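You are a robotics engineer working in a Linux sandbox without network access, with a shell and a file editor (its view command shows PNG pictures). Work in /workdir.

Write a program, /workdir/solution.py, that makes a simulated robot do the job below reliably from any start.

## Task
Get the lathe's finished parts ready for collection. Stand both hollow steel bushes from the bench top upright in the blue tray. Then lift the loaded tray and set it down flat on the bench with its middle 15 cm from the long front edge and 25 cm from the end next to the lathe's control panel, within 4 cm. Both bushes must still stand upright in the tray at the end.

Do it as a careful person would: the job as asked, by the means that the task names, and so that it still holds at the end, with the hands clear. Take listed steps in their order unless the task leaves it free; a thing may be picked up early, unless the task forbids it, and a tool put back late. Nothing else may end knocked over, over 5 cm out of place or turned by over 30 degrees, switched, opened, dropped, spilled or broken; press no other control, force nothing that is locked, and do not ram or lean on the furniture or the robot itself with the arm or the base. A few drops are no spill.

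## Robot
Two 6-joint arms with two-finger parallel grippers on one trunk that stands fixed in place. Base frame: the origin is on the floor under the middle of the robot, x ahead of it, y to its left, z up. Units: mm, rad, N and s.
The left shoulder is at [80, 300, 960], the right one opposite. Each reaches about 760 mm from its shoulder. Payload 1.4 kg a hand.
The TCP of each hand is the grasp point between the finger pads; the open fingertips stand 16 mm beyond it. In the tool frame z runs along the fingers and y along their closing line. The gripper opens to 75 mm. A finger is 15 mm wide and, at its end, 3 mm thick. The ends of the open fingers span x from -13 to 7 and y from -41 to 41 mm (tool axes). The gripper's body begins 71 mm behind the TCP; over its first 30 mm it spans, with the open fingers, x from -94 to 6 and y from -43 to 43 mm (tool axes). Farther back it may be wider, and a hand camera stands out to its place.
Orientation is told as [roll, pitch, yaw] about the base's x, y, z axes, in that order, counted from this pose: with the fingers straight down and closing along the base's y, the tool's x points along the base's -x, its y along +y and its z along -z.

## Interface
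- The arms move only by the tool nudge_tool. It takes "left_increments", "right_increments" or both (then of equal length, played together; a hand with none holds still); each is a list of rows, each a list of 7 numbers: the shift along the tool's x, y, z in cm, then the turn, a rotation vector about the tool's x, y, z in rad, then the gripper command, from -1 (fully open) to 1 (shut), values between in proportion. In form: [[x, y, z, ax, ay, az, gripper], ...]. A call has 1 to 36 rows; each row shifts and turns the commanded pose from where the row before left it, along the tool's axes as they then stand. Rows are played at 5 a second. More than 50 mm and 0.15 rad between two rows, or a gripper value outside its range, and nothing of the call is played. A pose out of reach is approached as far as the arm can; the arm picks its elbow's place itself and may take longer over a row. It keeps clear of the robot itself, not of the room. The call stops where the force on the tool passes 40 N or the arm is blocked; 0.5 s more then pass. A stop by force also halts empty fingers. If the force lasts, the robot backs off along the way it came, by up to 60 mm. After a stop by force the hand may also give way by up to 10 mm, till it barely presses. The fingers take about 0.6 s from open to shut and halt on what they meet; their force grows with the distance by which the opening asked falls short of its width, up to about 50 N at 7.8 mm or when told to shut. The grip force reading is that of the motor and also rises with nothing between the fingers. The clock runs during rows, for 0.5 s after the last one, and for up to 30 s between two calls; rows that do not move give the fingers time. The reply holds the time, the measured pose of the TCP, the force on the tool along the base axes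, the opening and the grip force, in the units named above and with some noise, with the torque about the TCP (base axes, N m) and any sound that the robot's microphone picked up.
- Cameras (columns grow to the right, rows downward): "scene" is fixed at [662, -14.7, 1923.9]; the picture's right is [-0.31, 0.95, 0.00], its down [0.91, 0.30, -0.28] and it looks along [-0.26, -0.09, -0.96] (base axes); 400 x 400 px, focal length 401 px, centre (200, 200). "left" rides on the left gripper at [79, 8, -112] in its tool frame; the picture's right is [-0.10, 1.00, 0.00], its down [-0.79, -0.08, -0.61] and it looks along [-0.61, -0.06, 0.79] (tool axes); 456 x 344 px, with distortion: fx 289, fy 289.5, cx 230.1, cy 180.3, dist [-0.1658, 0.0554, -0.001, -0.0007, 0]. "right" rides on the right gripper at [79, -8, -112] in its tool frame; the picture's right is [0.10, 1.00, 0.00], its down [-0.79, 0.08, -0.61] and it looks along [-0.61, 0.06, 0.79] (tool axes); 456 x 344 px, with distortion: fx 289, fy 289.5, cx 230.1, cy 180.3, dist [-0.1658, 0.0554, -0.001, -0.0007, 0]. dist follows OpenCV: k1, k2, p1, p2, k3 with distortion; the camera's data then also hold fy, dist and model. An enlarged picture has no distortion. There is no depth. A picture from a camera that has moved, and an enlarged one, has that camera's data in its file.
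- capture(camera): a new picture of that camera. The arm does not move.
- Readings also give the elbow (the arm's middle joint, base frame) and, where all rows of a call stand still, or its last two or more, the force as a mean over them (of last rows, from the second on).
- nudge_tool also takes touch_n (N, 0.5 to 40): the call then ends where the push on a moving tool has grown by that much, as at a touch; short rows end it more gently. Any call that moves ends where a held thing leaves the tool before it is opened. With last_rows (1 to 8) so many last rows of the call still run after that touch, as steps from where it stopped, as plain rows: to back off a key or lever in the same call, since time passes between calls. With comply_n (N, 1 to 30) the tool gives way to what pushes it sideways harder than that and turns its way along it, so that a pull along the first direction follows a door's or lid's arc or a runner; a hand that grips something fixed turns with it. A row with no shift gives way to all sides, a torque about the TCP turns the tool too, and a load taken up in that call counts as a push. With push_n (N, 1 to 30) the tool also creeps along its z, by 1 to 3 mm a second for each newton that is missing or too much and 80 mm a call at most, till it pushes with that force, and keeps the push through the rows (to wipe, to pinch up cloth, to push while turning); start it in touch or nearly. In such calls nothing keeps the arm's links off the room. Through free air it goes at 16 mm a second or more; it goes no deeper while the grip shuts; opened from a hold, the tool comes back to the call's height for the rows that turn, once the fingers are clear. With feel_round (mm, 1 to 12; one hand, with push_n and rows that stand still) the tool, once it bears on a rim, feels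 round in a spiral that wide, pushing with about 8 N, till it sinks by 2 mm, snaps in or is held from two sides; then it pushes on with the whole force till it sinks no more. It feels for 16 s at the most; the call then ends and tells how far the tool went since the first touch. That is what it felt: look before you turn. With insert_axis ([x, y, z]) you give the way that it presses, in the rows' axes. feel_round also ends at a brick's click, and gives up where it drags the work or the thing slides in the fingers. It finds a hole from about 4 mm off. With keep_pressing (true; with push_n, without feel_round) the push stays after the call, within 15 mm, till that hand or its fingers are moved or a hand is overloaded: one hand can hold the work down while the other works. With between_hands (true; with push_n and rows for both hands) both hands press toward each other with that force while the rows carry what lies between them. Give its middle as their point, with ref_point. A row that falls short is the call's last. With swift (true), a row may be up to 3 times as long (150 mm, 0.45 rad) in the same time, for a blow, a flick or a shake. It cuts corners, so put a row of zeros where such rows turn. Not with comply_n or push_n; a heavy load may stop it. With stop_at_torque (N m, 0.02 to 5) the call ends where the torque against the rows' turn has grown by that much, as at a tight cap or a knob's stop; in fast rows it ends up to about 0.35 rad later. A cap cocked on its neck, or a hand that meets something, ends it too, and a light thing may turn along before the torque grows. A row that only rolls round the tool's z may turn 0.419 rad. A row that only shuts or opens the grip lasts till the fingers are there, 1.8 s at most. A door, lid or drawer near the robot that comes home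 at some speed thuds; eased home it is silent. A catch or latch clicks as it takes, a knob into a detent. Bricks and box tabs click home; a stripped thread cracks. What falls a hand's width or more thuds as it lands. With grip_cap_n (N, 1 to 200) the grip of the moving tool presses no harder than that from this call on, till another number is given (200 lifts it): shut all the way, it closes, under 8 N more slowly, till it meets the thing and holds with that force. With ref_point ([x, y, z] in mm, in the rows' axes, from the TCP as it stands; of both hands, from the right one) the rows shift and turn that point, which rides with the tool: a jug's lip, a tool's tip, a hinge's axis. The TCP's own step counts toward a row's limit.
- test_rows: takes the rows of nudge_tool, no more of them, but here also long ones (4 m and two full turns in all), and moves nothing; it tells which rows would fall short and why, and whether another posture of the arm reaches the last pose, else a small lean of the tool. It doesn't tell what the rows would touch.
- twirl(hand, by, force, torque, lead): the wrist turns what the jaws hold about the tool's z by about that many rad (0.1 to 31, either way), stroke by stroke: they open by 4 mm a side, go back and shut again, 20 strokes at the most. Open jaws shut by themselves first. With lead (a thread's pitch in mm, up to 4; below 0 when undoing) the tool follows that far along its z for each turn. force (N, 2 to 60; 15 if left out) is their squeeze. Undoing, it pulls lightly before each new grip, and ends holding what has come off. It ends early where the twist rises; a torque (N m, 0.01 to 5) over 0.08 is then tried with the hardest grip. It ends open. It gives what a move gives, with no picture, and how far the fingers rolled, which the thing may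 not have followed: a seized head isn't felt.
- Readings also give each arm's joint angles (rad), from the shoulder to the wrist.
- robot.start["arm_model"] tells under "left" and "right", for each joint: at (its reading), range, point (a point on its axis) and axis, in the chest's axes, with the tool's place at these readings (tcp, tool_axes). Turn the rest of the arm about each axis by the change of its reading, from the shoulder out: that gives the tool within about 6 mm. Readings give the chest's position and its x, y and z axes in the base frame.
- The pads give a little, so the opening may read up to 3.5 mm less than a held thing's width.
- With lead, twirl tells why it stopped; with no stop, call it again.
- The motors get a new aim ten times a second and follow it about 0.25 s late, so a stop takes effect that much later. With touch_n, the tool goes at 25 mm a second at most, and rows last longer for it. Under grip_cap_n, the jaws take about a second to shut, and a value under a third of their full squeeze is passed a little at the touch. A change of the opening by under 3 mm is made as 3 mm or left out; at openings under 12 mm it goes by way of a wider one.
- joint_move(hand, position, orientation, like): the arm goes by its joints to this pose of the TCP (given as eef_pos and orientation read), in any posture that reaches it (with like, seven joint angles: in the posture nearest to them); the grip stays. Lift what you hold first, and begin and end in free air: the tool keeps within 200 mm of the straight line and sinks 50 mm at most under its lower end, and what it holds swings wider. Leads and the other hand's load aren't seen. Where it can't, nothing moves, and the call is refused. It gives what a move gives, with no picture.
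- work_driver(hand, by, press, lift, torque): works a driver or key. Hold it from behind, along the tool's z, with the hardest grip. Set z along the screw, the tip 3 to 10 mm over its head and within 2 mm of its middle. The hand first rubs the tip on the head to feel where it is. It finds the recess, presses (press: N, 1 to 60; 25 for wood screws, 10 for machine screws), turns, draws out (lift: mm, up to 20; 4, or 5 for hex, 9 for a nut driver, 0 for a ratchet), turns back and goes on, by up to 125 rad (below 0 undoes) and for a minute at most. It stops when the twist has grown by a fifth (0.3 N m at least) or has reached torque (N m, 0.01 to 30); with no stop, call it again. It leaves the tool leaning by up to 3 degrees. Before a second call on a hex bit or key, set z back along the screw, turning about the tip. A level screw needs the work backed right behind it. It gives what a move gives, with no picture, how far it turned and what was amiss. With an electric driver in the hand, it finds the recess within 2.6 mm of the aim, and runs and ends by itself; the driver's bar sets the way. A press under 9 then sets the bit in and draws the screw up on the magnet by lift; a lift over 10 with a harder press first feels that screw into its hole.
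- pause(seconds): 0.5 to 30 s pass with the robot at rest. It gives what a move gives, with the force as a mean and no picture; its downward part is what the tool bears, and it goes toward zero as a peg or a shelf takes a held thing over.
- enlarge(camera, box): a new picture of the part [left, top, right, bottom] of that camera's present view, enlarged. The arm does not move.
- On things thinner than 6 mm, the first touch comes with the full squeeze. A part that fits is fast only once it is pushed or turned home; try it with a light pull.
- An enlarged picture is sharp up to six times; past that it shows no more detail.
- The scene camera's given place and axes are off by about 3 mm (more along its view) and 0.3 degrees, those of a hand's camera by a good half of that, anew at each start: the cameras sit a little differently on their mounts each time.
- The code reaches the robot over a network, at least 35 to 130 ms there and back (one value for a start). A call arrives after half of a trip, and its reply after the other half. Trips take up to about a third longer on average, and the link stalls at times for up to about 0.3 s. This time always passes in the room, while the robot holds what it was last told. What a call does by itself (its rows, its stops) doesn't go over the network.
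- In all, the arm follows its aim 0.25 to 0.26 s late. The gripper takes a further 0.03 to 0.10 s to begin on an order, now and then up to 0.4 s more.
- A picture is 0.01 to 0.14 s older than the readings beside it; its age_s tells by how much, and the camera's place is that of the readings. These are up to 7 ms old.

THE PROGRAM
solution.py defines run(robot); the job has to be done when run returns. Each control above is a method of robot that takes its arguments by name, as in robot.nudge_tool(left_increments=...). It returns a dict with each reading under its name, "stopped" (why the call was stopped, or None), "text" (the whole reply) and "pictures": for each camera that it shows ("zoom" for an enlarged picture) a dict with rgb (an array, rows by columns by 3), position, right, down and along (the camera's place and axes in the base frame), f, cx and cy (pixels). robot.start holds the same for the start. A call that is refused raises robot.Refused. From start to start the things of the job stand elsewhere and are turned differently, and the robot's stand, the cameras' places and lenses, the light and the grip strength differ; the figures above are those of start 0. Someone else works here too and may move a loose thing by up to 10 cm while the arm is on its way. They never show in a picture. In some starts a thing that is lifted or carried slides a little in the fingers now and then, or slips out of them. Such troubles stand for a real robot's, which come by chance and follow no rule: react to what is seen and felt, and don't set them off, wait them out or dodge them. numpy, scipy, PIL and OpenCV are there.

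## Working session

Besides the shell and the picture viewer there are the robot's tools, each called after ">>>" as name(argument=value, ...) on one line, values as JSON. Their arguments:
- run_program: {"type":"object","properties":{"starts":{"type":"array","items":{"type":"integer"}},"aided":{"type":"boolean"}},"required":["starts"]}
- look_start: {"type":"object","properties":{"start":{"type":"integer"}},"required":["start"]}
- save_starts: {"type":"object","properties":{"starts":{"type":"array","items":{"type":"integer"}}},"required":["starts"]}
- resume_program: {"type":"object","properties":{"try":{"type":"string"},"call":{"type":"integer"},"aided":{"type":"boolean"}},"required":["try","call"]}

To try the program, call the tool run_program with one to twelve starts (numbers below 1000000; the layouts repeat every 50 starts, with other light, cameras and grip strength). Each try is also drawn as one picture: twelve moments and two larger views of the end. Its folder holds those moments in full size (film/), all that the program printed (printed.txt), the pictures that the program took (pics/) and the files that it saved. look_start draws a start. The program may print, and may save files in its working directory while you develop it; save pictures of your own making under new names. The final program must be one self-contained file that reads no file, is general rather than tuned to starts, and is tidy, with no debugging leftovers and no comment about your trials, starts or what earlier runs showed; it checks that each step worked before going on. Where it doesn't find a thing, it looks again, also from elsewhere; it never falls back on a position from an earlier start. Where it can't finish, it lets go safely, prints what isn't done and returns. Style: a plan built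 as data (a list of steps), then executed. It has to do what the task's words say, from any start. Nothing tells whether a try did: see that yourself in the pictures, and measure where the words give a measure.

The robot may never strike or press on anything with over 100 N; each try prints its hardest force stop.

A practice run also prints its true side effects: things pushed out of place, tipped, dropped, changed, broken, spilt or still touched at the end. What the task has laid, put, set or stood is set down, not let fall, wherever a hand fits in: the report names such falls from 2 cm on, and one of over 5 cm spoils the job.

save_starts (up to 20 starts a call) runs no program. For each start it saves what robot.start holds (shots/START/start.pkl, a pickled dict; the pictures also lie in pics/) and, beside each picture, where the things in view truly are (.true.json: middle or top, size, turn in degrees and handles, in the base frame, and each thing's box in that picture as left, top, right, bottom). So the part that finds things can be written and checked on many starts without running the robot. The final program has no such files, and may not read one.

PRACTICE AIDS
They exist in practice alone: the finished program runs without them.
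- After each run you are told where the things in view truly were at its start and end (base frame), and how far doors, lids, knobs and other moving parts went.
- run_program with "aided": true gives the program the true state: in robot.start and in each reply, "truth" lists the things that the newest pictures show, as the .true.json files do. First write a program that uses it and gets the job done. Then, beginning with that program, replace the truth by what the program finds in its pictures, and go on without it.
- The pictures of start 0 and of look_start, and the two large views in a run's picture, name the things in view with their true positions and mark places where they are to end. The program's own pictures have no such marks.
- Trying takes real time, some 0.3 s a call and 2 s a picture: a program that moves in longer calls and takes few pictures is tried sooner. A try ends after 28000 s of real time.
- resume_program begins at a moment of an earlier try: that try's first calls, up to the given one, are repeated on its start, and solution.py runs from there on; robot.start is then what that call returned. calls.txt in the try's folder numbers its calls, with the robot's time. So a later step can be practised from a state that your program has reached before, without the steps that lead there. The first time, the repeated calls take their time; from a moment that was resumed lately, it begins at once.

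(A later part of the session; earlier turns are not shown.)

```bash
cd /workdir && ls && wc -l src/*.py && cat build.sh && cat src/a_core.py src/b_bush.py
```

```text
__pycache__
build.sh
cal.py
dev.py
exp
kinfit.py
mont.py
o.sh
pics
runs
shots
solution.py
src
src_old1
start0
t1.py
t2.py
t3.py
t4.py
t5.py
t6.py
t7.py
tab.py
v.png
  132 src/a_core.py
  151 src/b_bush.py
  169 src/c_scene.py
  223 src/d_arm.py
  314 src/e_plan.py
  360 src/f_job.py
 1349 total
#!/bin/bash
# ./build.sh [extra files]: development build;  ./build.sh final: the clean program
cd /workdir
if [ "$1" = final ]; then cat src/*.py | grep -v '#DBG' > solution.py; else cat src/*.py exp/dbg.py "$@" > solution.py; fi
python3 -m py_compile solution.py && python3 -m pyflakes solution.py 2>/dev/null; true
from collections import namedtuple
from contextlib import suppress
from copy import copy
from functools import lru_cache, partial
from itertools import product

import cv2
import numpy as np
from scipy import ndimage
from scipy.optimize import least_squares
from scipy.spatial.transform import Rotation

UP = np.array([0.0, 0.0, 1.0])
TOOL_DOWN = np.diag([-1.0, 1.0, -1.0])
SIDE = {"left": 1, "right": -1}

# Arm: shoulder offset, upper arm, forearm (across, along), wrist link, TCP in the wrist's frame.
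SHOULDER, UPPER, FORE_X, FORE_Z, WRIST = 20.0, 264.0, 60.0, 245.0, 74.1
TCP_OFFSET = np.array([44.05, 0.0, 166.1])
FORE, FORE_BEND = np.hypot(FORE_X, FORE_Z), np.arctan2(FORE_X, FORE_Z)
JOINT_MIN = np.array([-2.5, -1.5, 0.24, -1.5, 0.08, -2.02])
JOINT_MAX = np.array([2.5, 2.02, 2.72, 1.5, 3.06, 2.02])


def turn(vector):
    """Rotation matrix of a rotation vector."""
    return cv2.Rodrigues(np.asarray(vector, float))[0]


def turn_between(a, b):
    """Rotation vector, in a's own axes, that takes the frame a to b."""
    return Rotation.from_matrix(a.T @ b).as_rotvec()


def heading(angle):
    return np.array([np.cos(angle), np.sin(angle), 0.0])


def between(start, end, count):
    """So many even steps from one pose to another, the start left out."""
    twist = turn_between(start[1], end[1])
    return [(start[0] + (end[0] - start[0]) * s, start[1] @ turn(twist * s)) for s in np.arange(1, count + 1) / count]


def step_count(start, end, shift, angle):
    """How many steps of at most this shift and angle lead from one pose to another."""
    return int(max(np.linalg.norm(end[0] - start[0]) / shift, np.linalg.norm(turn_between(start[1], end[1])) / angle)) + 1


def tool_frame(yaw, lean, roll=0.0):
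    """Tool axes with the fingers leaning from straight down toward the heading yaw."""
    return turn(UP * yaw) @ turn([0, -lean, 0]) @ TOOL_DOWN @ turn(UP * roll)


def arm_root(hand):
    return np.array([60.0, 300.0 * SIDE[hand], 960.0])


def bearing(hand, point):
    """Heading and level distance of a point from the arm's root."""
    d = np.asarray(point)[:2] - arm_root(hand)[:2]
    return np.arctan2(d[1], d[0]), np.hypot(*d)


def forward(hand, q):
    """TCP position and tool axes at the joint angles q."""
    s = SIDE[hand]
    R = turn(-s * q[0] * UP)
    p = arm_root(hand) + R @ [SHOULDER, 0, 0]
    for angle, link in zip(q[1:4], ([0, 0, UPPER], [-FORE_X, 0, FORE_Z], [0, 0, WRIST])):
        R = R @ turn([0, angle, 0])
        p = p + R @ link
    R = R @ turn([-s * (q[4] - np.pi / 2), 0, 0]) @ turn(-s * q[5] * UP)
    return p + R @ TCP_OFFSET, R


def inverse(hand, p, R):
    """Joint angles, elbow up, for a pose of the TCP; None where there are none."""
    s = SIDE[hand]
    wrist = p - R @ TCP_OFFSET - arm_root(hand)
    azimuth = np.arctan2(wrist[1], wrist[0])
    local = turn(-azimuth * UP) @ R
    pitch = np.arctan2(local[0, 2], local[2, 2]) % (2 * np.pi)
    local = turn([0, -pitch, 0]) @ local
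    swing = np.arctan2(-local[1, 2], local[2, 2])
    roll = np.arctan2(-local[0, 1], local[0, 0])
    r = np.hypot(*wrist[:2]) - SHOULDER - WRIST * np.sin(pitch)
    z = wrist[2] - WRIST * np.cos(pitch)
    cosine = (r * r + z * z - UPPER ** 2 - FORE ** 2) / (2 * UPPER * FORE)
    if abs(cosine) > 1:
        return None
    bend = np.arccos(cosine)
    lift = np.arctan2(r, z) - np.arctan2(FORE * np.sin(bend), UPPER + FORE * np.cos(bend))
    elbow = bend + FORE_BEND
    q = np.array([-s * azimuth, lift, elbow, pitch - lift - elbow, np.pi / 2 - s * swing, -s * roll])
    return q if (q >= JOINT_MIN).all() and (q <= JOINT_MAX).all() else None


def project(view, points):
    """Pixel positions (array indices) of points of the base frame in a picture."""
    d = np.asarray(points, float) - view["position"]
    depth = np.maximum(d @ view["along"], 1.0)
    x, y = d @ view["right"] / depth, d @ view["down"] / depth
    if view.get("dist") is not None:
        k1, k2, p1, p2, k3 = view["dist"]
        r = np.minimum(x * x + y * y, 2.0)
        g = 1 + r * (k1 + r * (k2 + r * k3))
        x, y = x * g + 2 * p1 * x * y + p2 * (r + 2 * x * x), y * g + p1 * (r + 2 * y * y) + 2 * p2 * x * y
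    return np.stack([view["cx"] + view["f"] * x, view["cy"] + view.get("fy", view["f"]) * y], -1) - 0.5


def sight_lines(view, pixels):
    """Directions in the base frame along which a picture sees these pixels."""
    fy = view.get("fy", view["f"])
    xy = (np.asarray(pixels, float) + 0.5 - [view["cx"], view["cy"]]) / [view["f"], fy]
    if view.get("dist") is not None:
        flat = cv2.undistortPoints(xy.reshape(-1, 1, 2), np.eye(3), np.asarray(view["dist"], float))
        xy = flat.reshape(xy.shape)
    return xy[..., :1] * view["right"] + xy[..., 1:] * view["down"] + view["along"]


def onto_plane(view, pixels, z):
    lines = sight_lines(view, pixels)
    return view["position"] + lines * (z - view["position"][2]) / lines[..., 2:]


def sample(image, pixels):
    """Bilinear values of an image at an array of pixel positions; NaN outside it."""
    grid = np.asarray(pixels, np.float32).reshape(-1, pixels.shape[-2], 2)
    values = cv2.remap(image.astype(np.float32), grid, None, cv2.INTER_LINEAR,
                       borderMode=cv2.BORDER_CONSTANT, borderValue=(np.nan,) * 3)
    return values.reshape(pixels.shape[:-1] + image.shape[2:])


# ---------------------------------------------------------------- seeing bushes

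BENCH_Z = 880.0
BUSH_RADIUS, BUSH_HEIGHT, BORE_RADIUS, FLANGE_RADIUS, FLANGE_HEIGHT = 16.0, 40.0, 10.0, 19.5, 7.0
LYING_TILT, LYING_HEIGHT = np.radians(96), 17.5


class Bush:
    """A bush by its middle and its axis, which points away from the flange."""

    def __init__(self, middle, axis=UP):
        self.middle, self.axis = middle, axis

    @classmethod
    def standing(cls, ground):
        return cls(ground + BUSH_HEIGHT / 2 * UP)

    @classmethod
    def lying(cls, ground, yaw):
        return cls(ground + LYING_HEIGHT * UP, np.sin(LYING_TILT) * heading(yaw) + np.cos(LYING_TILT) * UP)

    @property
    def upright(self):
        return self.axis[2] > 0.7

    @property
    def foot(self):
        return self.middle - self.axis * BUSH_HEIGHT / 2

    @property
    def yaw(self):
        return np.arctan2(self.axis[1], self.axis[0])

    @property
    def frame(self):
        return turn(UP * self.yaw) @ turn([0, np.arccos(np.clip(self.axis[2], -1, 1)), 0])

    def rims(self):
        """Points round both its ends."""
        ends = ((FLANGE_RADIUS, 0), (BUSH_RADIUS, BUSH_HEIGHT))
        points = [radius * heading(a) + z * UP for radius, z in ends for a in np.arange(12) * np.pi / 6]
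        return self.foot + np.array(points) @ self.frame.T

    def edges(self, eye):
        """Points, counted from its middle, and tangents of the edges that it shows from eye."""
        toward = (eye - self.middle) @ self.frame
        front = np.arctan2(toward[1], toward[0])
        slope = np.hypot(*toward[:2]) / max(abs(toward[2]), 1e-3)
        if toward[2] > 0:
            arcs = ((BUSH_RADIUS - 0.9, BUSH_HEIGHT, 36, np.pi), (BORE_RADIUS, BUSH_HEIGHT, 30, np.pi),
                    (FLANGE_RADIUS - 0.8, FLANGE_HEIGHT, 22, 1.9), (FLANGE_RADIUS, 0.5, 10, 1.5))
        else:
            arcs = ((FLANGE_RADIUS - 0.6, 0, 36, np.pi), (BORE_RADIUS, 0, 24, np.pi),
                    (FLANGE_RADIUS, FLANGE_HEIGHT - 0.5, 16, 1.5), (BUSH_RADIUS, BUSH_HEIGHT - 0.5, 16, 1.5))
        points, tangents = [], []
        for radius, z, count, half in arcs:
            count = int(count * (np.clip(2.5 / (slope + 1e-3), 0.35, 1) if half == np.pi else 1))
            for a in front + half * (2 * (np.arange(count) + 0.5) / count - 1):
                points.append(radius * heading(a) + z * UP)
                tangents.append(heading(a + np.pi / 2))
        sides = [(BUSH_RADIUS, z) for z in np.linspace(FLANGE_HEIGHT + 3, BUSH_HEIGHT - 3, int(min(12, 9 * slope)))]
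        for radius, z in sides + [(FLANGE_RADIUS, z) for z in (2, 3.5, 5) if slope > 2]:
            for a in (front - 1.5, front + 1.5):
                points.append(radius * heading(a) + z * UP)
                tangents.append(UP)
        return (np.array(points) - UP * BUSH_HEIGHT / 2) @ self.frame.T, np.array(tangents) @ self.frame.T


def edge_field(view, blur):
    """Strength and direction of a picture's edges, as (strength, cos 2a, sin 2a) * strength."""
    image = cv2.GaussianBlur(np.sqrt(view["rgb"].astype(np.float32) + 4), (0, 0), blur)
    gx, gy = (cv2.Sobel(image, cv2.CV_32F, *order) for order in ((1, 0), (0, 1)))
    xx, yy, xy = (gx * gx).sum(2), (gy * gy).sum(2), (gx * gy).sum(2)
    size = np.sqrt(xx + yy) + 1e-6
    strength = size / (size + max(4 * np.median(size), np.percentile(size, 90))) * ~view.get("hidden", np.False_)
    return np.dstack([strength, strength * (xx - yy) / size ** 2, strength * 2 * xy / size ** 2])


def edge_match(view, field, points, tangents):
    """Mean agreement of model edges (last two axes of points) with a picture's edges."""
    pixels = project(view, points)
    along = project(view, points + tangents) - pixels
    along /= np.linalg.norm(along, axis=-1, keepdims=True) + 1e-9
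    f = np.nan_to_num(sample(field, pixels))
    return np.mean(f[..., 1] * (along[..., 1] ** 2 - along[..., 0] ** 2) - 2 * f[..., 2] * along[..., 0] * along[..., 1], -1)


def grid(*axes):
    return np.stack(np.meshgrid(*axes, indexing="ij"), -1).reshape(-1, len(axes))


def climb(score, start, steps, rounds=4):
    """Local maximum of a function that scores many parameter rows at once."""
    best, steps = np.array(start, float), np.array(steps, float)
    moves = grid(*[(0, -1, 1) if step else (0,) for step in steps])
    for _ in range(rounds):
        for _ in range(12):
            values = score(best + moves * steps)
            pick = int(np.argmax(values))
            if pick == 0:
                break
            best += moves[pick] * steps
        steps /= 2
    return best, float(values[pick])


def tipped(points, tilts):
    """Points turned by each of the small rotation vectors in tilts."""
    return points @ Rotation.from_rotvec(tilts).as_matrix().transpose(0, 2, 1)


def fit_bush(view, guesses, span, depth=0.0, tilt=0.0):
    """The bush that best matches a picture within span of one of the guesses, and that match.

    With depth, its distance from the camera may differ that much; else it keeps to the guess's height.
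    With tilt, its axis may differ by about that many rad.
    """
    toward = view["position"] - guesses[0].middle
    distance = np.linalg.norm(toward)
    toward /= distance
    across = np.cross(UP, toward)
    across /= np.linalg.norm(across)
    axes = np.array([across, np.cross(toward, across), toward] if depth else np.eye(3))
    coarse, fine = (edge_field(view, max(blur * view["f"] / distance, 0.7)) for blur in (0.7, 0.3))
    models = [(guess, *guess.edges(view["position"])) for guess in guesses]

    def posed(guess, points, rows):
        pivot = guess.axis * BUSH_HEIGHT / 4
        return tipped(points - pivot, rows[:, 3:] @ guess.frame.T[:2]) + pivot + guess.middle + (rows[:, :3] @ axes)[:, None]

    def score(field, model, rows):
        guess, points, tangents = model
        match = edge_match(view, field, posed(guess, points, rows), tangents)
        return match - 0.02 * (rows[:, 3:] ** 2).sum(1) / max(tilt, 1e-3) ** 2

    shifts = np.arange(-span, span + 0.1, 1.5)
    rows = grid(shifts, shifts, np.arange(-depth, depth + 0.1, distance / 20), [0], [0])
    values = np.array([np.concatenate([score(coarse, model, part) for part in np.array_split(rows, len(rows) // 4000 + 1)])
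                       for model in models])
    steps = np.array([1, 1, distance / 40 if depth else 0, tilt / 2, tilt / 2])
    fits = []
    for _ in range(3 + len(models) // 6):
        which, index = np.unravel_index(np.argmax(values), values.shape)
        values[which, np.abs(rows[:, :2] - rows[index, :2]).max(1) < 2] = -1
        row, _ = climb(partial(score, coarse, models[which]), rows[index], steps, 2)
        fits.append((guesses[which], *climb(partial(score, fine, models[which]), row, steps / 2, 3)))
    guess, row, match = max(fits, key=lambda fit: fit[2])
    middle, tip = posed(guess, np.array([np.zeros(3), guess.axis]), row[None])[0]
    return Bush(middle, tip - middle), match
```

```bash
cd /workdir && cat src/c_scene.py src/d_arm.py
```

```text
# ---------------------------------------------------------------- seeing the tray and the bench

TRAY_HALF, TRAY_HEIGHT, TRAY_FLOOR, TRAY_WALL = np.array([125.0, 85.0]), 28.0, 4.0, 3.0
LABEL_HALF = 50.0
MAP_STEP, MAP_ORIGIN, MAP_SHAPE = 2.5, np.array([150.0, -750.0]), (420, 680)


def map_points(z):
    cells = np.moveaxis(np.indices(MAP_SHAPE), 0, -1)
    return np.dstack([MAP_ORIGIN + cells * MAP_STEP, np.full(MAP_SHAPE, z)])


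def map_values(layer, points):
    return sample(layer, ((points[..., :2] - MAP_ORIGIN) / MAP_STEP)[..., ::-1])


def plan_view(view, image, z):
    """An image laid out on the level plane at height z, rows along x; NaN where nothing is seen."""
    points = map_points(z)
    pixels = project(view, points)
    pixels[(points - view["position"]) @ view["along"] < 50] = -9
    return sample(image, pixels)


def blueness(rgb):
    image = cv2.GaussianBlur(rgb.astype(np.float32), (0, 0), 0.7)
    return (image[..., 2] - image[..., :2].mean(-1)) / (image.mean(-1) + 20)


def spot_tray(view):
    """Rough middle, heading and match of the tray-sized blue patch on the bench."""
    blue = plan_view(view, blueness(view["rgb"]), BENCH_Z + TRAY_HEIGHT / 2)[::2, ::2]
    near = np.hypot(*np.moveaxis(map_points(0)[::2, ::2, :2] - [500, 0], -1, 0)) < 450
    blue = np.nan_to_num(np.clip((blue - np.nanmedian(blue[near]) - 0.15) / 0.2, 0, 1))
    offsets = grid(*[np.arange(-36, 37) * 2 * MAP_STEP] * 2)
    best = (-1.0, None, None)
    for yaw in np.arange(0, np.pi, np.pi / 36):
        beyond = (np.abs(offsets @ turn(UP * yaw)[:2, :2]) - TRAY_HALF).max(1).reshape(73, 73)
        inside, around = beyond < -3, (beyond > 8) & (beyond < 28)
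        match = cv2.filter2D(blue, -1, inside / inside.sum() - around / around.sum(), borderType=cv2.BORDER_CONSTANT)
        cell = np.unravel_index(np.argmax(match * near), match.shape)
        if match[cell] > best[0]:
            best = (match[cell], np.append(MAP_ORIGIN + np.array(cell) * 2 * MAP_STEP, BENCH_Z), yaw)
    return best[1], best[2], best[0]


def tray_outline(eye):
    """Points and tangents, in the tray's own frame, of its outline as seen from eye."""
    points, tangents = [], []
    for k in range(4):
        out, along = heading(k * np.pi / 2), heading((k + 1) * np.pi / 2)
        half, length = TRAY_HALF[k % 2], TRAY_HALF[1 - k % 2]
        outside = eye @ out > half
        for s in np.arange(14 - length, length - 13, 4.0):
            if not (outside and k % 2 and abs(s) < LABEL_HALF):
                points.append(out * half + along * s + UP * (1.0 if outside else TRAY_HEIGHT))
                tangents.append(along)
    return np.array(points), np.array(tangents)


def fit_tray(view, middle, axes, spread, pivot=None):
    """Middle, axes and seen share of the tray near a guess.

    spread tells how far the guess may be off: level shift, height, turn and tilt (mm, rad) about the pivot.
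    """
    blue = np.clip(blueness(view["rgb"]), -0.1, 0.6)
    if "hidden" in view:
        blue[view["hidden"]] = np.nan
    sigma = np.array(spread, float)[[0, 0, 1, 3, 3, 2]]
    scale = view["f"] / np.linalg.norm(view["position"] - middle)
    pivot = middle if pivot is None else pivot

    def posed(x):
        twist = turn(x[3:] * sigma[3:])
        return pivot + twist @ (middle - pivot) + x[:3] * sigma[:3], twist @ axes

    x, share = np.zeros(6), 0.0
    for reach in (45, 25, 12, 6, 4):
        p, R = posed(x)
        points, tangents = tray_outline((view["position"] - p) @ R)
        pixels = project(view, p + points @ R.T)
        normals = (project(view, p + (points + tangents) @ R.T) - pixels) @ [[0, 1], [-1, 0]]
        normals /= np.linalg.norm(normals, axis=1, keepdims=True) + 1e-9
        offsets = np.linspace(-reach * scale - 4, reach * scale + 4, 161)
        profiles = sample(blue, pixels[:, None] + offsets[:, None] * normals[:, None])
        blur = max(1.0, reach * scale / 12) / (offsets[1] - offsets[0])
        falls = -ndimage.gaussian_filter1d(profiles, blur, axis=1, order=1, truncate=2.5) * blur * 2.5
        picks = np.argmax(np.nan_to_num(falls) * (1 - 0.5 * (offsets / offsets[-1]) ** 2), 1)
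        good = np.nan_to_num(falls[np.arange(len(picks)), picks]) > 0.1
        if good.sum() < 15:
            return middle, axes, 0.0
        targets = pixels + offsets[picks, None] * normals

        def misses(x):
            p, R = posed(x)
            return ((project(view, p + points[good] @ R.T) - targets[good]) * normals[good]).sum(1) / scale

        def cost(x):
            miss = misses(x) / max(reach / 6, 0.8)
            return np.append(0.4 * np.sign(miss) * np.sqrt(np.log1p(miss ** 2)), x)

        x = least_squares(cost, x, max_nfev=25).x
        share = (np.abs(misses(x)) < 2.5).sum() / len(points)
    return (*posed(x), share)


def spot_bushes(view, axes, wanted):
    """Middles of the places in the wanted cells of the map that look most like a bush with one of these axes."""
    field = edge_field(view, 0.6 if "hidden" not in view else 1.5)
    middles = map_points(BENCH_Z + BUSH_HEIGHT / 2 + 1)
    match = np.zeros(MAP_SHAPE, np.float32)
    for i, j in grid(np.arange(40, 320, 40), np.arange(80, 520, 40)):
        tile = np.s_[i:i + 40, j:j + 40]
        for axis in axes if wanted[tile].any() else ():
            points, tangents = Bush(middles[i + 20, j + 20], axis).edges(view["position"])
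            match[tile] = np.maximum(match[tile], edge_match(view, field, middles[tile][:, :, None] + points[::2], tangents[::2]))
    match *= wanted
    peaks = np.argwhere((match == ndimage.maximum_filter(match, 21)) & (match > 0.05))
    return middles[tuple(peaks[np.argsort(-match[tuple(peaks.T)])].T)]


def changes(view, earlier):
    """The cells of the map in which two pictures of the fixed camera differ."""
    difference = cv2.GaussianBlur(view["rgb"].astype(np.float32) - earlier["rgb"], (0, 0), 1.0)
    size = np.abs(difference - np.median(difference, (0, 1))).sum(2)
    return np.nan_to_num(plan_view(view, cv2.GaussianBlur(size, (0, 0), view["f"] / 130), BENCH_Z + LYING_HEIGHT)) > 25


def bench_likeness(view, sure):
    """Plan view of how closely the colour matches that of the bench top round the point sure."""
    logs = np.log(cv2.GaussianBlur(view["rgb"].astype(np.float32), (0, 0), 1.0) + 8)
    tone = np.dstack([(logs[..., 2] - logs[..., 1]) / 0.09, (logs[..., 0] - logs[..., 1]) / 0.09, logs[..., 1] / 0.55])
    if "hidden" in view:
        tone[view["hidden"]] = np.nan
    tone = plan_view(view, tone, BENCH_Z)
    near = tone[(np.linalg.norm(map_points(0)[..., :2] - sure[:2], axis=-1) < 160) & np.isfinite(tone).all(-1)]
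    if len(near) < 200:
        return np.full(MAP_SHAPE, np.nan, np.float32)
    usual = np.median(near, 0)
    for _ in range(5):
        usual = np.average(near, 0, np.exp(-2 * ((near - usual) ** 2).sum(1)) + 1e-9)
    return np.exp(-((tone - usual) ** 2).sum(-1)).astype(np.float32)


def bench_edge(likeness, angles, allowed):
    """Straight border of the bench: its outward heading, a point on it and the length that is seen.

    allowed tells for an array of points whether the border may pass there.
    """
    smooth = cv2.GaussianBlur(likeness, (0, 0), 1.0)
    falls = -np.nan_to_num(np.dstack(np.gradient(smooth)))
    points = map_points(BENCH_Z)
    keep = (np.linalg.norm(falls, axis=-1) > 0.04) & allowed(points)
    points, falls = points[keep], falls[keep]
    best = (0.0, np.zeros(3), 0.0)
    for angle in angles if len(points) else ():
        out = heading(angle)
        beyond = np.nan_to_num(map_values(smooth, points[None] + out * np.array([15, 35, 60])[:, None, None]))
        square = np.clip(falls @ out[:2] / np.linalg.norm(falls, axis=1), 0, 1) ** 8
        weights = falls @ out[:2] * square * (1 - beyond.max(0)) * MAP_STEP
        offsets = points @ out
        bins = np.round(offsets - offsets.min()).astype(int)
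        lengths = np.convolve(np.bincount(bins, weights), np.cos(np.linspace(-1.4, 1.4, 23)))
        if lengths.max() > best[2]:
            on = np.abs(bins + 11 - np.argmax(lengths)) < 9
            best = (angle, np.average(points[on], 0, weights[on] + 1e-9), lengths.max())
    return best


# ---------------------------------------------------------------- moving and looking with an arm

FULL_OPENING, FINGER_TIP, CLEAR_Z = 75.0, 16.0, 985.0


class Trouble(Exception):
    """A step cannot go on as it was begun."""


def finger_points(opening, side):
    """Points on the edges of one finger, in the tool frame."""
    points = []
    for z in np.linspace(FINGER_TIP, -64, 11):
        back, thick = np.interp(z, [-58, FINGER_TIP], [-72, -6]), np.interp(z, [-58, 0, FINGER_TIP], [25, 7, 3])
        points += [[x, side * (opening / 2 + y), z] for x in (7, back) for y in (0, thick)]
    return np.array(points)


def hide_gripper(view, p, R, opening):
    """Mark the pixels of a hand's picture that its own gripper covers."""
    hidden = np.zeros(view["rgb"].shape[:2], np.uint8)
    body = grid((8, -94), (-66, 0, 66), (-66, -76))
    for part in (finger_points(opening, 1), finger_points(opening, -1), body):
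        cv2.fillConvexPoly(hidden, cv2.convexHull(project(view, p + part @ R.T).astype(np.int32)), 1)
    view["hidden"] = ndimage.distance_transform_edt(1 - hidden) < view["f"] / 70


def zoom_box(view, point, radius):
    """Box of a camera's view that holds a ball of this radius round the point."""
    size = np.array(view["rgb"].shape[1::-1])
    half = size / size[1] * view["f"] * radius / np.linalg.norm(view["position"] - point)
    half = np.clip(half, size / 12, size / 2).astype(int)
    middle = np.clip(project(view, point), half, size - half).astype(int)
    return [*(middle - half).tolist(), *(middle + half).tolist()]


def carried(view, old, new):
    """A picture whose camera has been moved along with a frame from the pose old to new."""
    R = new[1] @ old[1].T
    return {**view, "position": new[0] + R @ (view["position"] - old[0]),
            **{axis: R @ view[axis] for axis in ("right", "down", "along")}}


class SceneCamera:
    def __init__(self, robot):
        self.robot = robot

    def look(self, point=None, radius=None):
        """A picture, whole or enlarged round a point."""
        if point is None:
            return self.robot.capture(camera="scene")["pictures"]["scene"]
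        box = zoom_box(self.robot.start["pictures"]["scene"], point, radius)
        return self.robot.enlarge(camera="scene", box=box)["pictures"]["zoom"]


class Arm:
    """One arm. Its poses are those of the true hand: the readings as corrected by what its camera has seen."""

    def __init__(self, robot, hand):
        self.robot, self.hand, self.reading = robot, hand, robot.start
        self.command = self.aim = self.read()
        self.camera = carried(robot.start["pictures"][hand], self.command, (np.zeros(3), np.eye(3)))
        self.shift, self.twist, self.trim = np.zeros(3), np.zeros(3), np.zeros((2, 3))
        self.opening, self.taken_at, self.parked, self.in_step = FULL_OPENING, None, False, False

    @property
    def width(self):
        return self.reading[self.hand + "_grip_width"]

    def read(self):
        angles = self.reading[self.hand + "_orientation"]
        return np.array(self.reading[self.hand + "_eef_pos"]), Rotation.from_euler("xyz", angles).as_matrix() @ TOOL_DOWN

    def corrected(self, p, R, sign):
        plane = turn(UP * bearing(self.hand, p)[0])
        return p + sign * plane @ self.shift, turn(sign * plane @ self.twist) @ R

    def pose(self):
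        return self.corrected(*self.read(), 1)

    def joints(self, p, R):
        return inverse(self.hand, *self.corrected(p, R, -1))

    def learn(self, seen, known, twist):
        """Correct the readings by a thing that was seen at one place, and twisted, and is known at another.

        Returns where the thing is after that, as the correction has its limits.
        """
        p = self.pose()[0]
        plane, back = turn(UP * bearing(self.hand, p)[0]), turn(-twist)
        wanted = self.shift + plane.T @ (known + back @ (p - seen) - p)
        self.shift = np.clip(wanted, -20, 20)
        self.twist = plane.T @ Rotation.from_matrix(back @ turn(plane @ self.twist)).as_rotvec()
        note("  learn", self.hand, self.shift, np.degrees(self.twist))  #DBG
        return known + plane @ (self.shift - wanted)

    def look(self, point=None, radius=None):
        """A picture of the hand's camera, whole or enlarged round a point."""
        if point is None:
            view = self.robot.capture(camera=self.hand)["pictures"][self.hand]
        else:
            box = zoom_box(carried(self.camera, (np.zeros(3), np.eye(3)), self.pose()), point, radius)
            view = self.robot.enlarge(camera=self.hand, box=box)["pictures"]["zoom"]
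        view = carried(view, self.read(), self.pose())
        hide_gripper(view, *self.pose(), self.width)
        return view

    def play(self, poses):
        """Command the poses, one a row."""
        self.parked = False
        for first in range(0, len(poses), 36):
            rows = []
            for p, R in poses[first:first + 36]:
                step = self.command[1].T @ (p - self.command[0]) / 10
                rows.append([*step.tolist(), *turn_between(self.command[1], R).tolist(), 1 - 2 * self.opening / FULL_OPENING])
                self.command = p, R
            self.reading = self.robot.nudge_tool(**{self.hand + "_increments": rows})
            if self.reading["stopped"] or "out of reach" in self.reading["text"]:
                note("  STOP", self.reading["stopped"], odd(self.reading))  #DBG
                self.command, self.aim, self.trim, self.in_step = self.read(), self.pose(), np.zeros((2, 3)), False
                raise Trouble(self.reading["stopped"] or "a pose was out of reach")

    def grip(self, opening):
        self.opening = float(opening)
        self.play([self.command])
        note("  grip", opening, self.width, self.reading[self.hand + "_gripper_force"])  #DBG

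    def trimmed(self, p, R):
        """The command for a pose, with as much of the trim for friction and load as stays in reach."""
        p, R = self.corrected(p, R, -1)
        for share in np.arange(0, 1.01, 0.1):
            trim = self.trim * [[1 - share, 1 - share, 1], [1, 1, 1]]
            for part in (1, 0.5, 0) if share > 0.95 else (1,):
                if inverse(self.hand, p + part * trim[0], turn(part * trim[1]) @ R) is not None:
                    self.trim = part * trim
                    return p + self.trim[0], turn(self.trim[1]) @ R
        raise Trouble("a pose is out of reach")

    def eased(self, start, end, angle):
        """Steps from one command to the next in which no joint turns by more than this; many near full stretch."""
        q = [inverse(self.hand, *pose) for pose in (start, end)]
        if q[0] is None or q[1] is None:
            return [end]
        count = int(np.abs(q[1] - q[0]).max() / angle) + 1
        return [forward(self.hand, angles) for angles in np.linspace(*q, count + 1)[1:]]

    def line(self, p, R=None, step=25.0):
        """Move straight to a pose, by at most step a row."""
        R = self.aim[1] if R is None else R
        self.trim = self.trim @ turn(UP * (bearing(self.hand, p)[0] - bearing(self.hand, self.aim[0])[0])).T
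        end = self.trimmed(p, R)
        self.aim = p, R
        poses = between(self.command, end, step_count(self.command, end, step, min(step / 200, 0.14)))
        self.play([pose for pair in zip([self.command] + poses, poses) for pose in self.eased(*pair, step / 170)])
        note("  line", self.hand, p, "miss", self.miss()[0], np.degrees(self.miss()[1]), "trim", self.trim[0], np.degrees(self.trim[1]), "q3 %.2f" % self.reading[self.hand + "_joint angles"][3])  #DBG

    def miss(self):
        """The shift and the turn that the hand lacks of its aim."""
        p, R = self.pose()
        return np.array([self.aim[0] - p, Rotation.from_matrix(self.aim[1] @ R.T).as_rotvec()])

    def settle(self, tolerance, along=(1, 1, 1), turning=False, tries=3):
        """Trim the command till the soft joints have really brought the hand to its aim."""
        for _ in range(tries):
            miss = self.miss() * [along, [turning] * 3]
            if np.linalg.norm(miss * [[1], [100]]) < tolerance:
                break
            self.trim = np.clip(self.trim + miss, [[-40], [-0.25]], [[45], [0.25]])
            self.line(*self.aim, step=10)

    def travel(self, way, step, turning=False):
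        """Carry a load from pose to pose, keeping to their heights."""
        for p, R in way:
            self.line(p, R, step)
            self.settle(5, UP, turning)

    def commanded_joints(self):
        q = inverse(self.hand, *self.command)
        read = np.delete(self.reading[self.hand + "_joint angles"], 2)
        return np.clip(read, JOINT_MIN + 0.02, JOINT_MAX - 0.02) if q is None else q

    def swing(self, q):
        """Move through free air to these joint angles, every joint evenly."""
        self.aim, self.trim = self.corrected(*forward(self.hand, q), 1), np.zeros((2, 3))
        for count in range(1, 100):
            poses = [forward(self.hand, angles) for angles in np.linspace(self.commanded_joints(), q, count + 1)[1:]]
            if all(step_count(a, b, 45, 0.14) == 1 for a, b in zip([self.command] + poses, poses)):
                break
        self.play(poses)
        note("  sweep", self.hand, self.aim[0], "miss", self.miss()[0], "q", q)  #DBG

    def sweep(self, p, R):
        q = self.joints(p, R)
        if q is None:
            raise Trouble("a pose is out of reach")
        self.swing(q)

    def look_along(self, point, yaw):
        """Bring the hand low over a point of the bench, with its camera looking along the heading yaw."""
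        poses = [(np.append(point[:2], 965), tool_frame(yaw, lean)) for lean in np.radians(np.arange(10, 51, 5))]
        self.sweep(*min(poses, key=lambda pose: strain(self.joints(*pose)) + 9 * pose[1][2, 2]))

    def park(self):
        """Go up and aside, out of the scene camera's view of the bench."""
        if self.parked:
            return
        self.shift, self.twist = np.zeros(3), np.zeros(3)
        q = self.commanded_joints()
        if forward(self.hand, q)[0][2] < CLEAR_Z - 10:
            while forward(self.hand, q)[0][2] < CLEAR_Z:
                q[1] -= 0.01
            self.swing(q)
        angle = np.radians(65) * SIDE[self.hand]
        self.sweep(arm_root(self.hand) + 270 * heading(angle) + 60 * UP, tool_frame(angle, 0.3))
        if not self.in_step:
            p, R = self.command
            angles = Rotation.from_matrix(R @ TOOL_DOWN).as_euler("xyz")
            with suppress(self.robot.Refused):
                self.reading = self.robot.joint_move(hand=self.hand, position=p.tolist(), orientation=angles.tolist(),
                                                     like=list(self.reading[self.hand + "_joint angles"]))
        self.parked = self.in_step = True
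```

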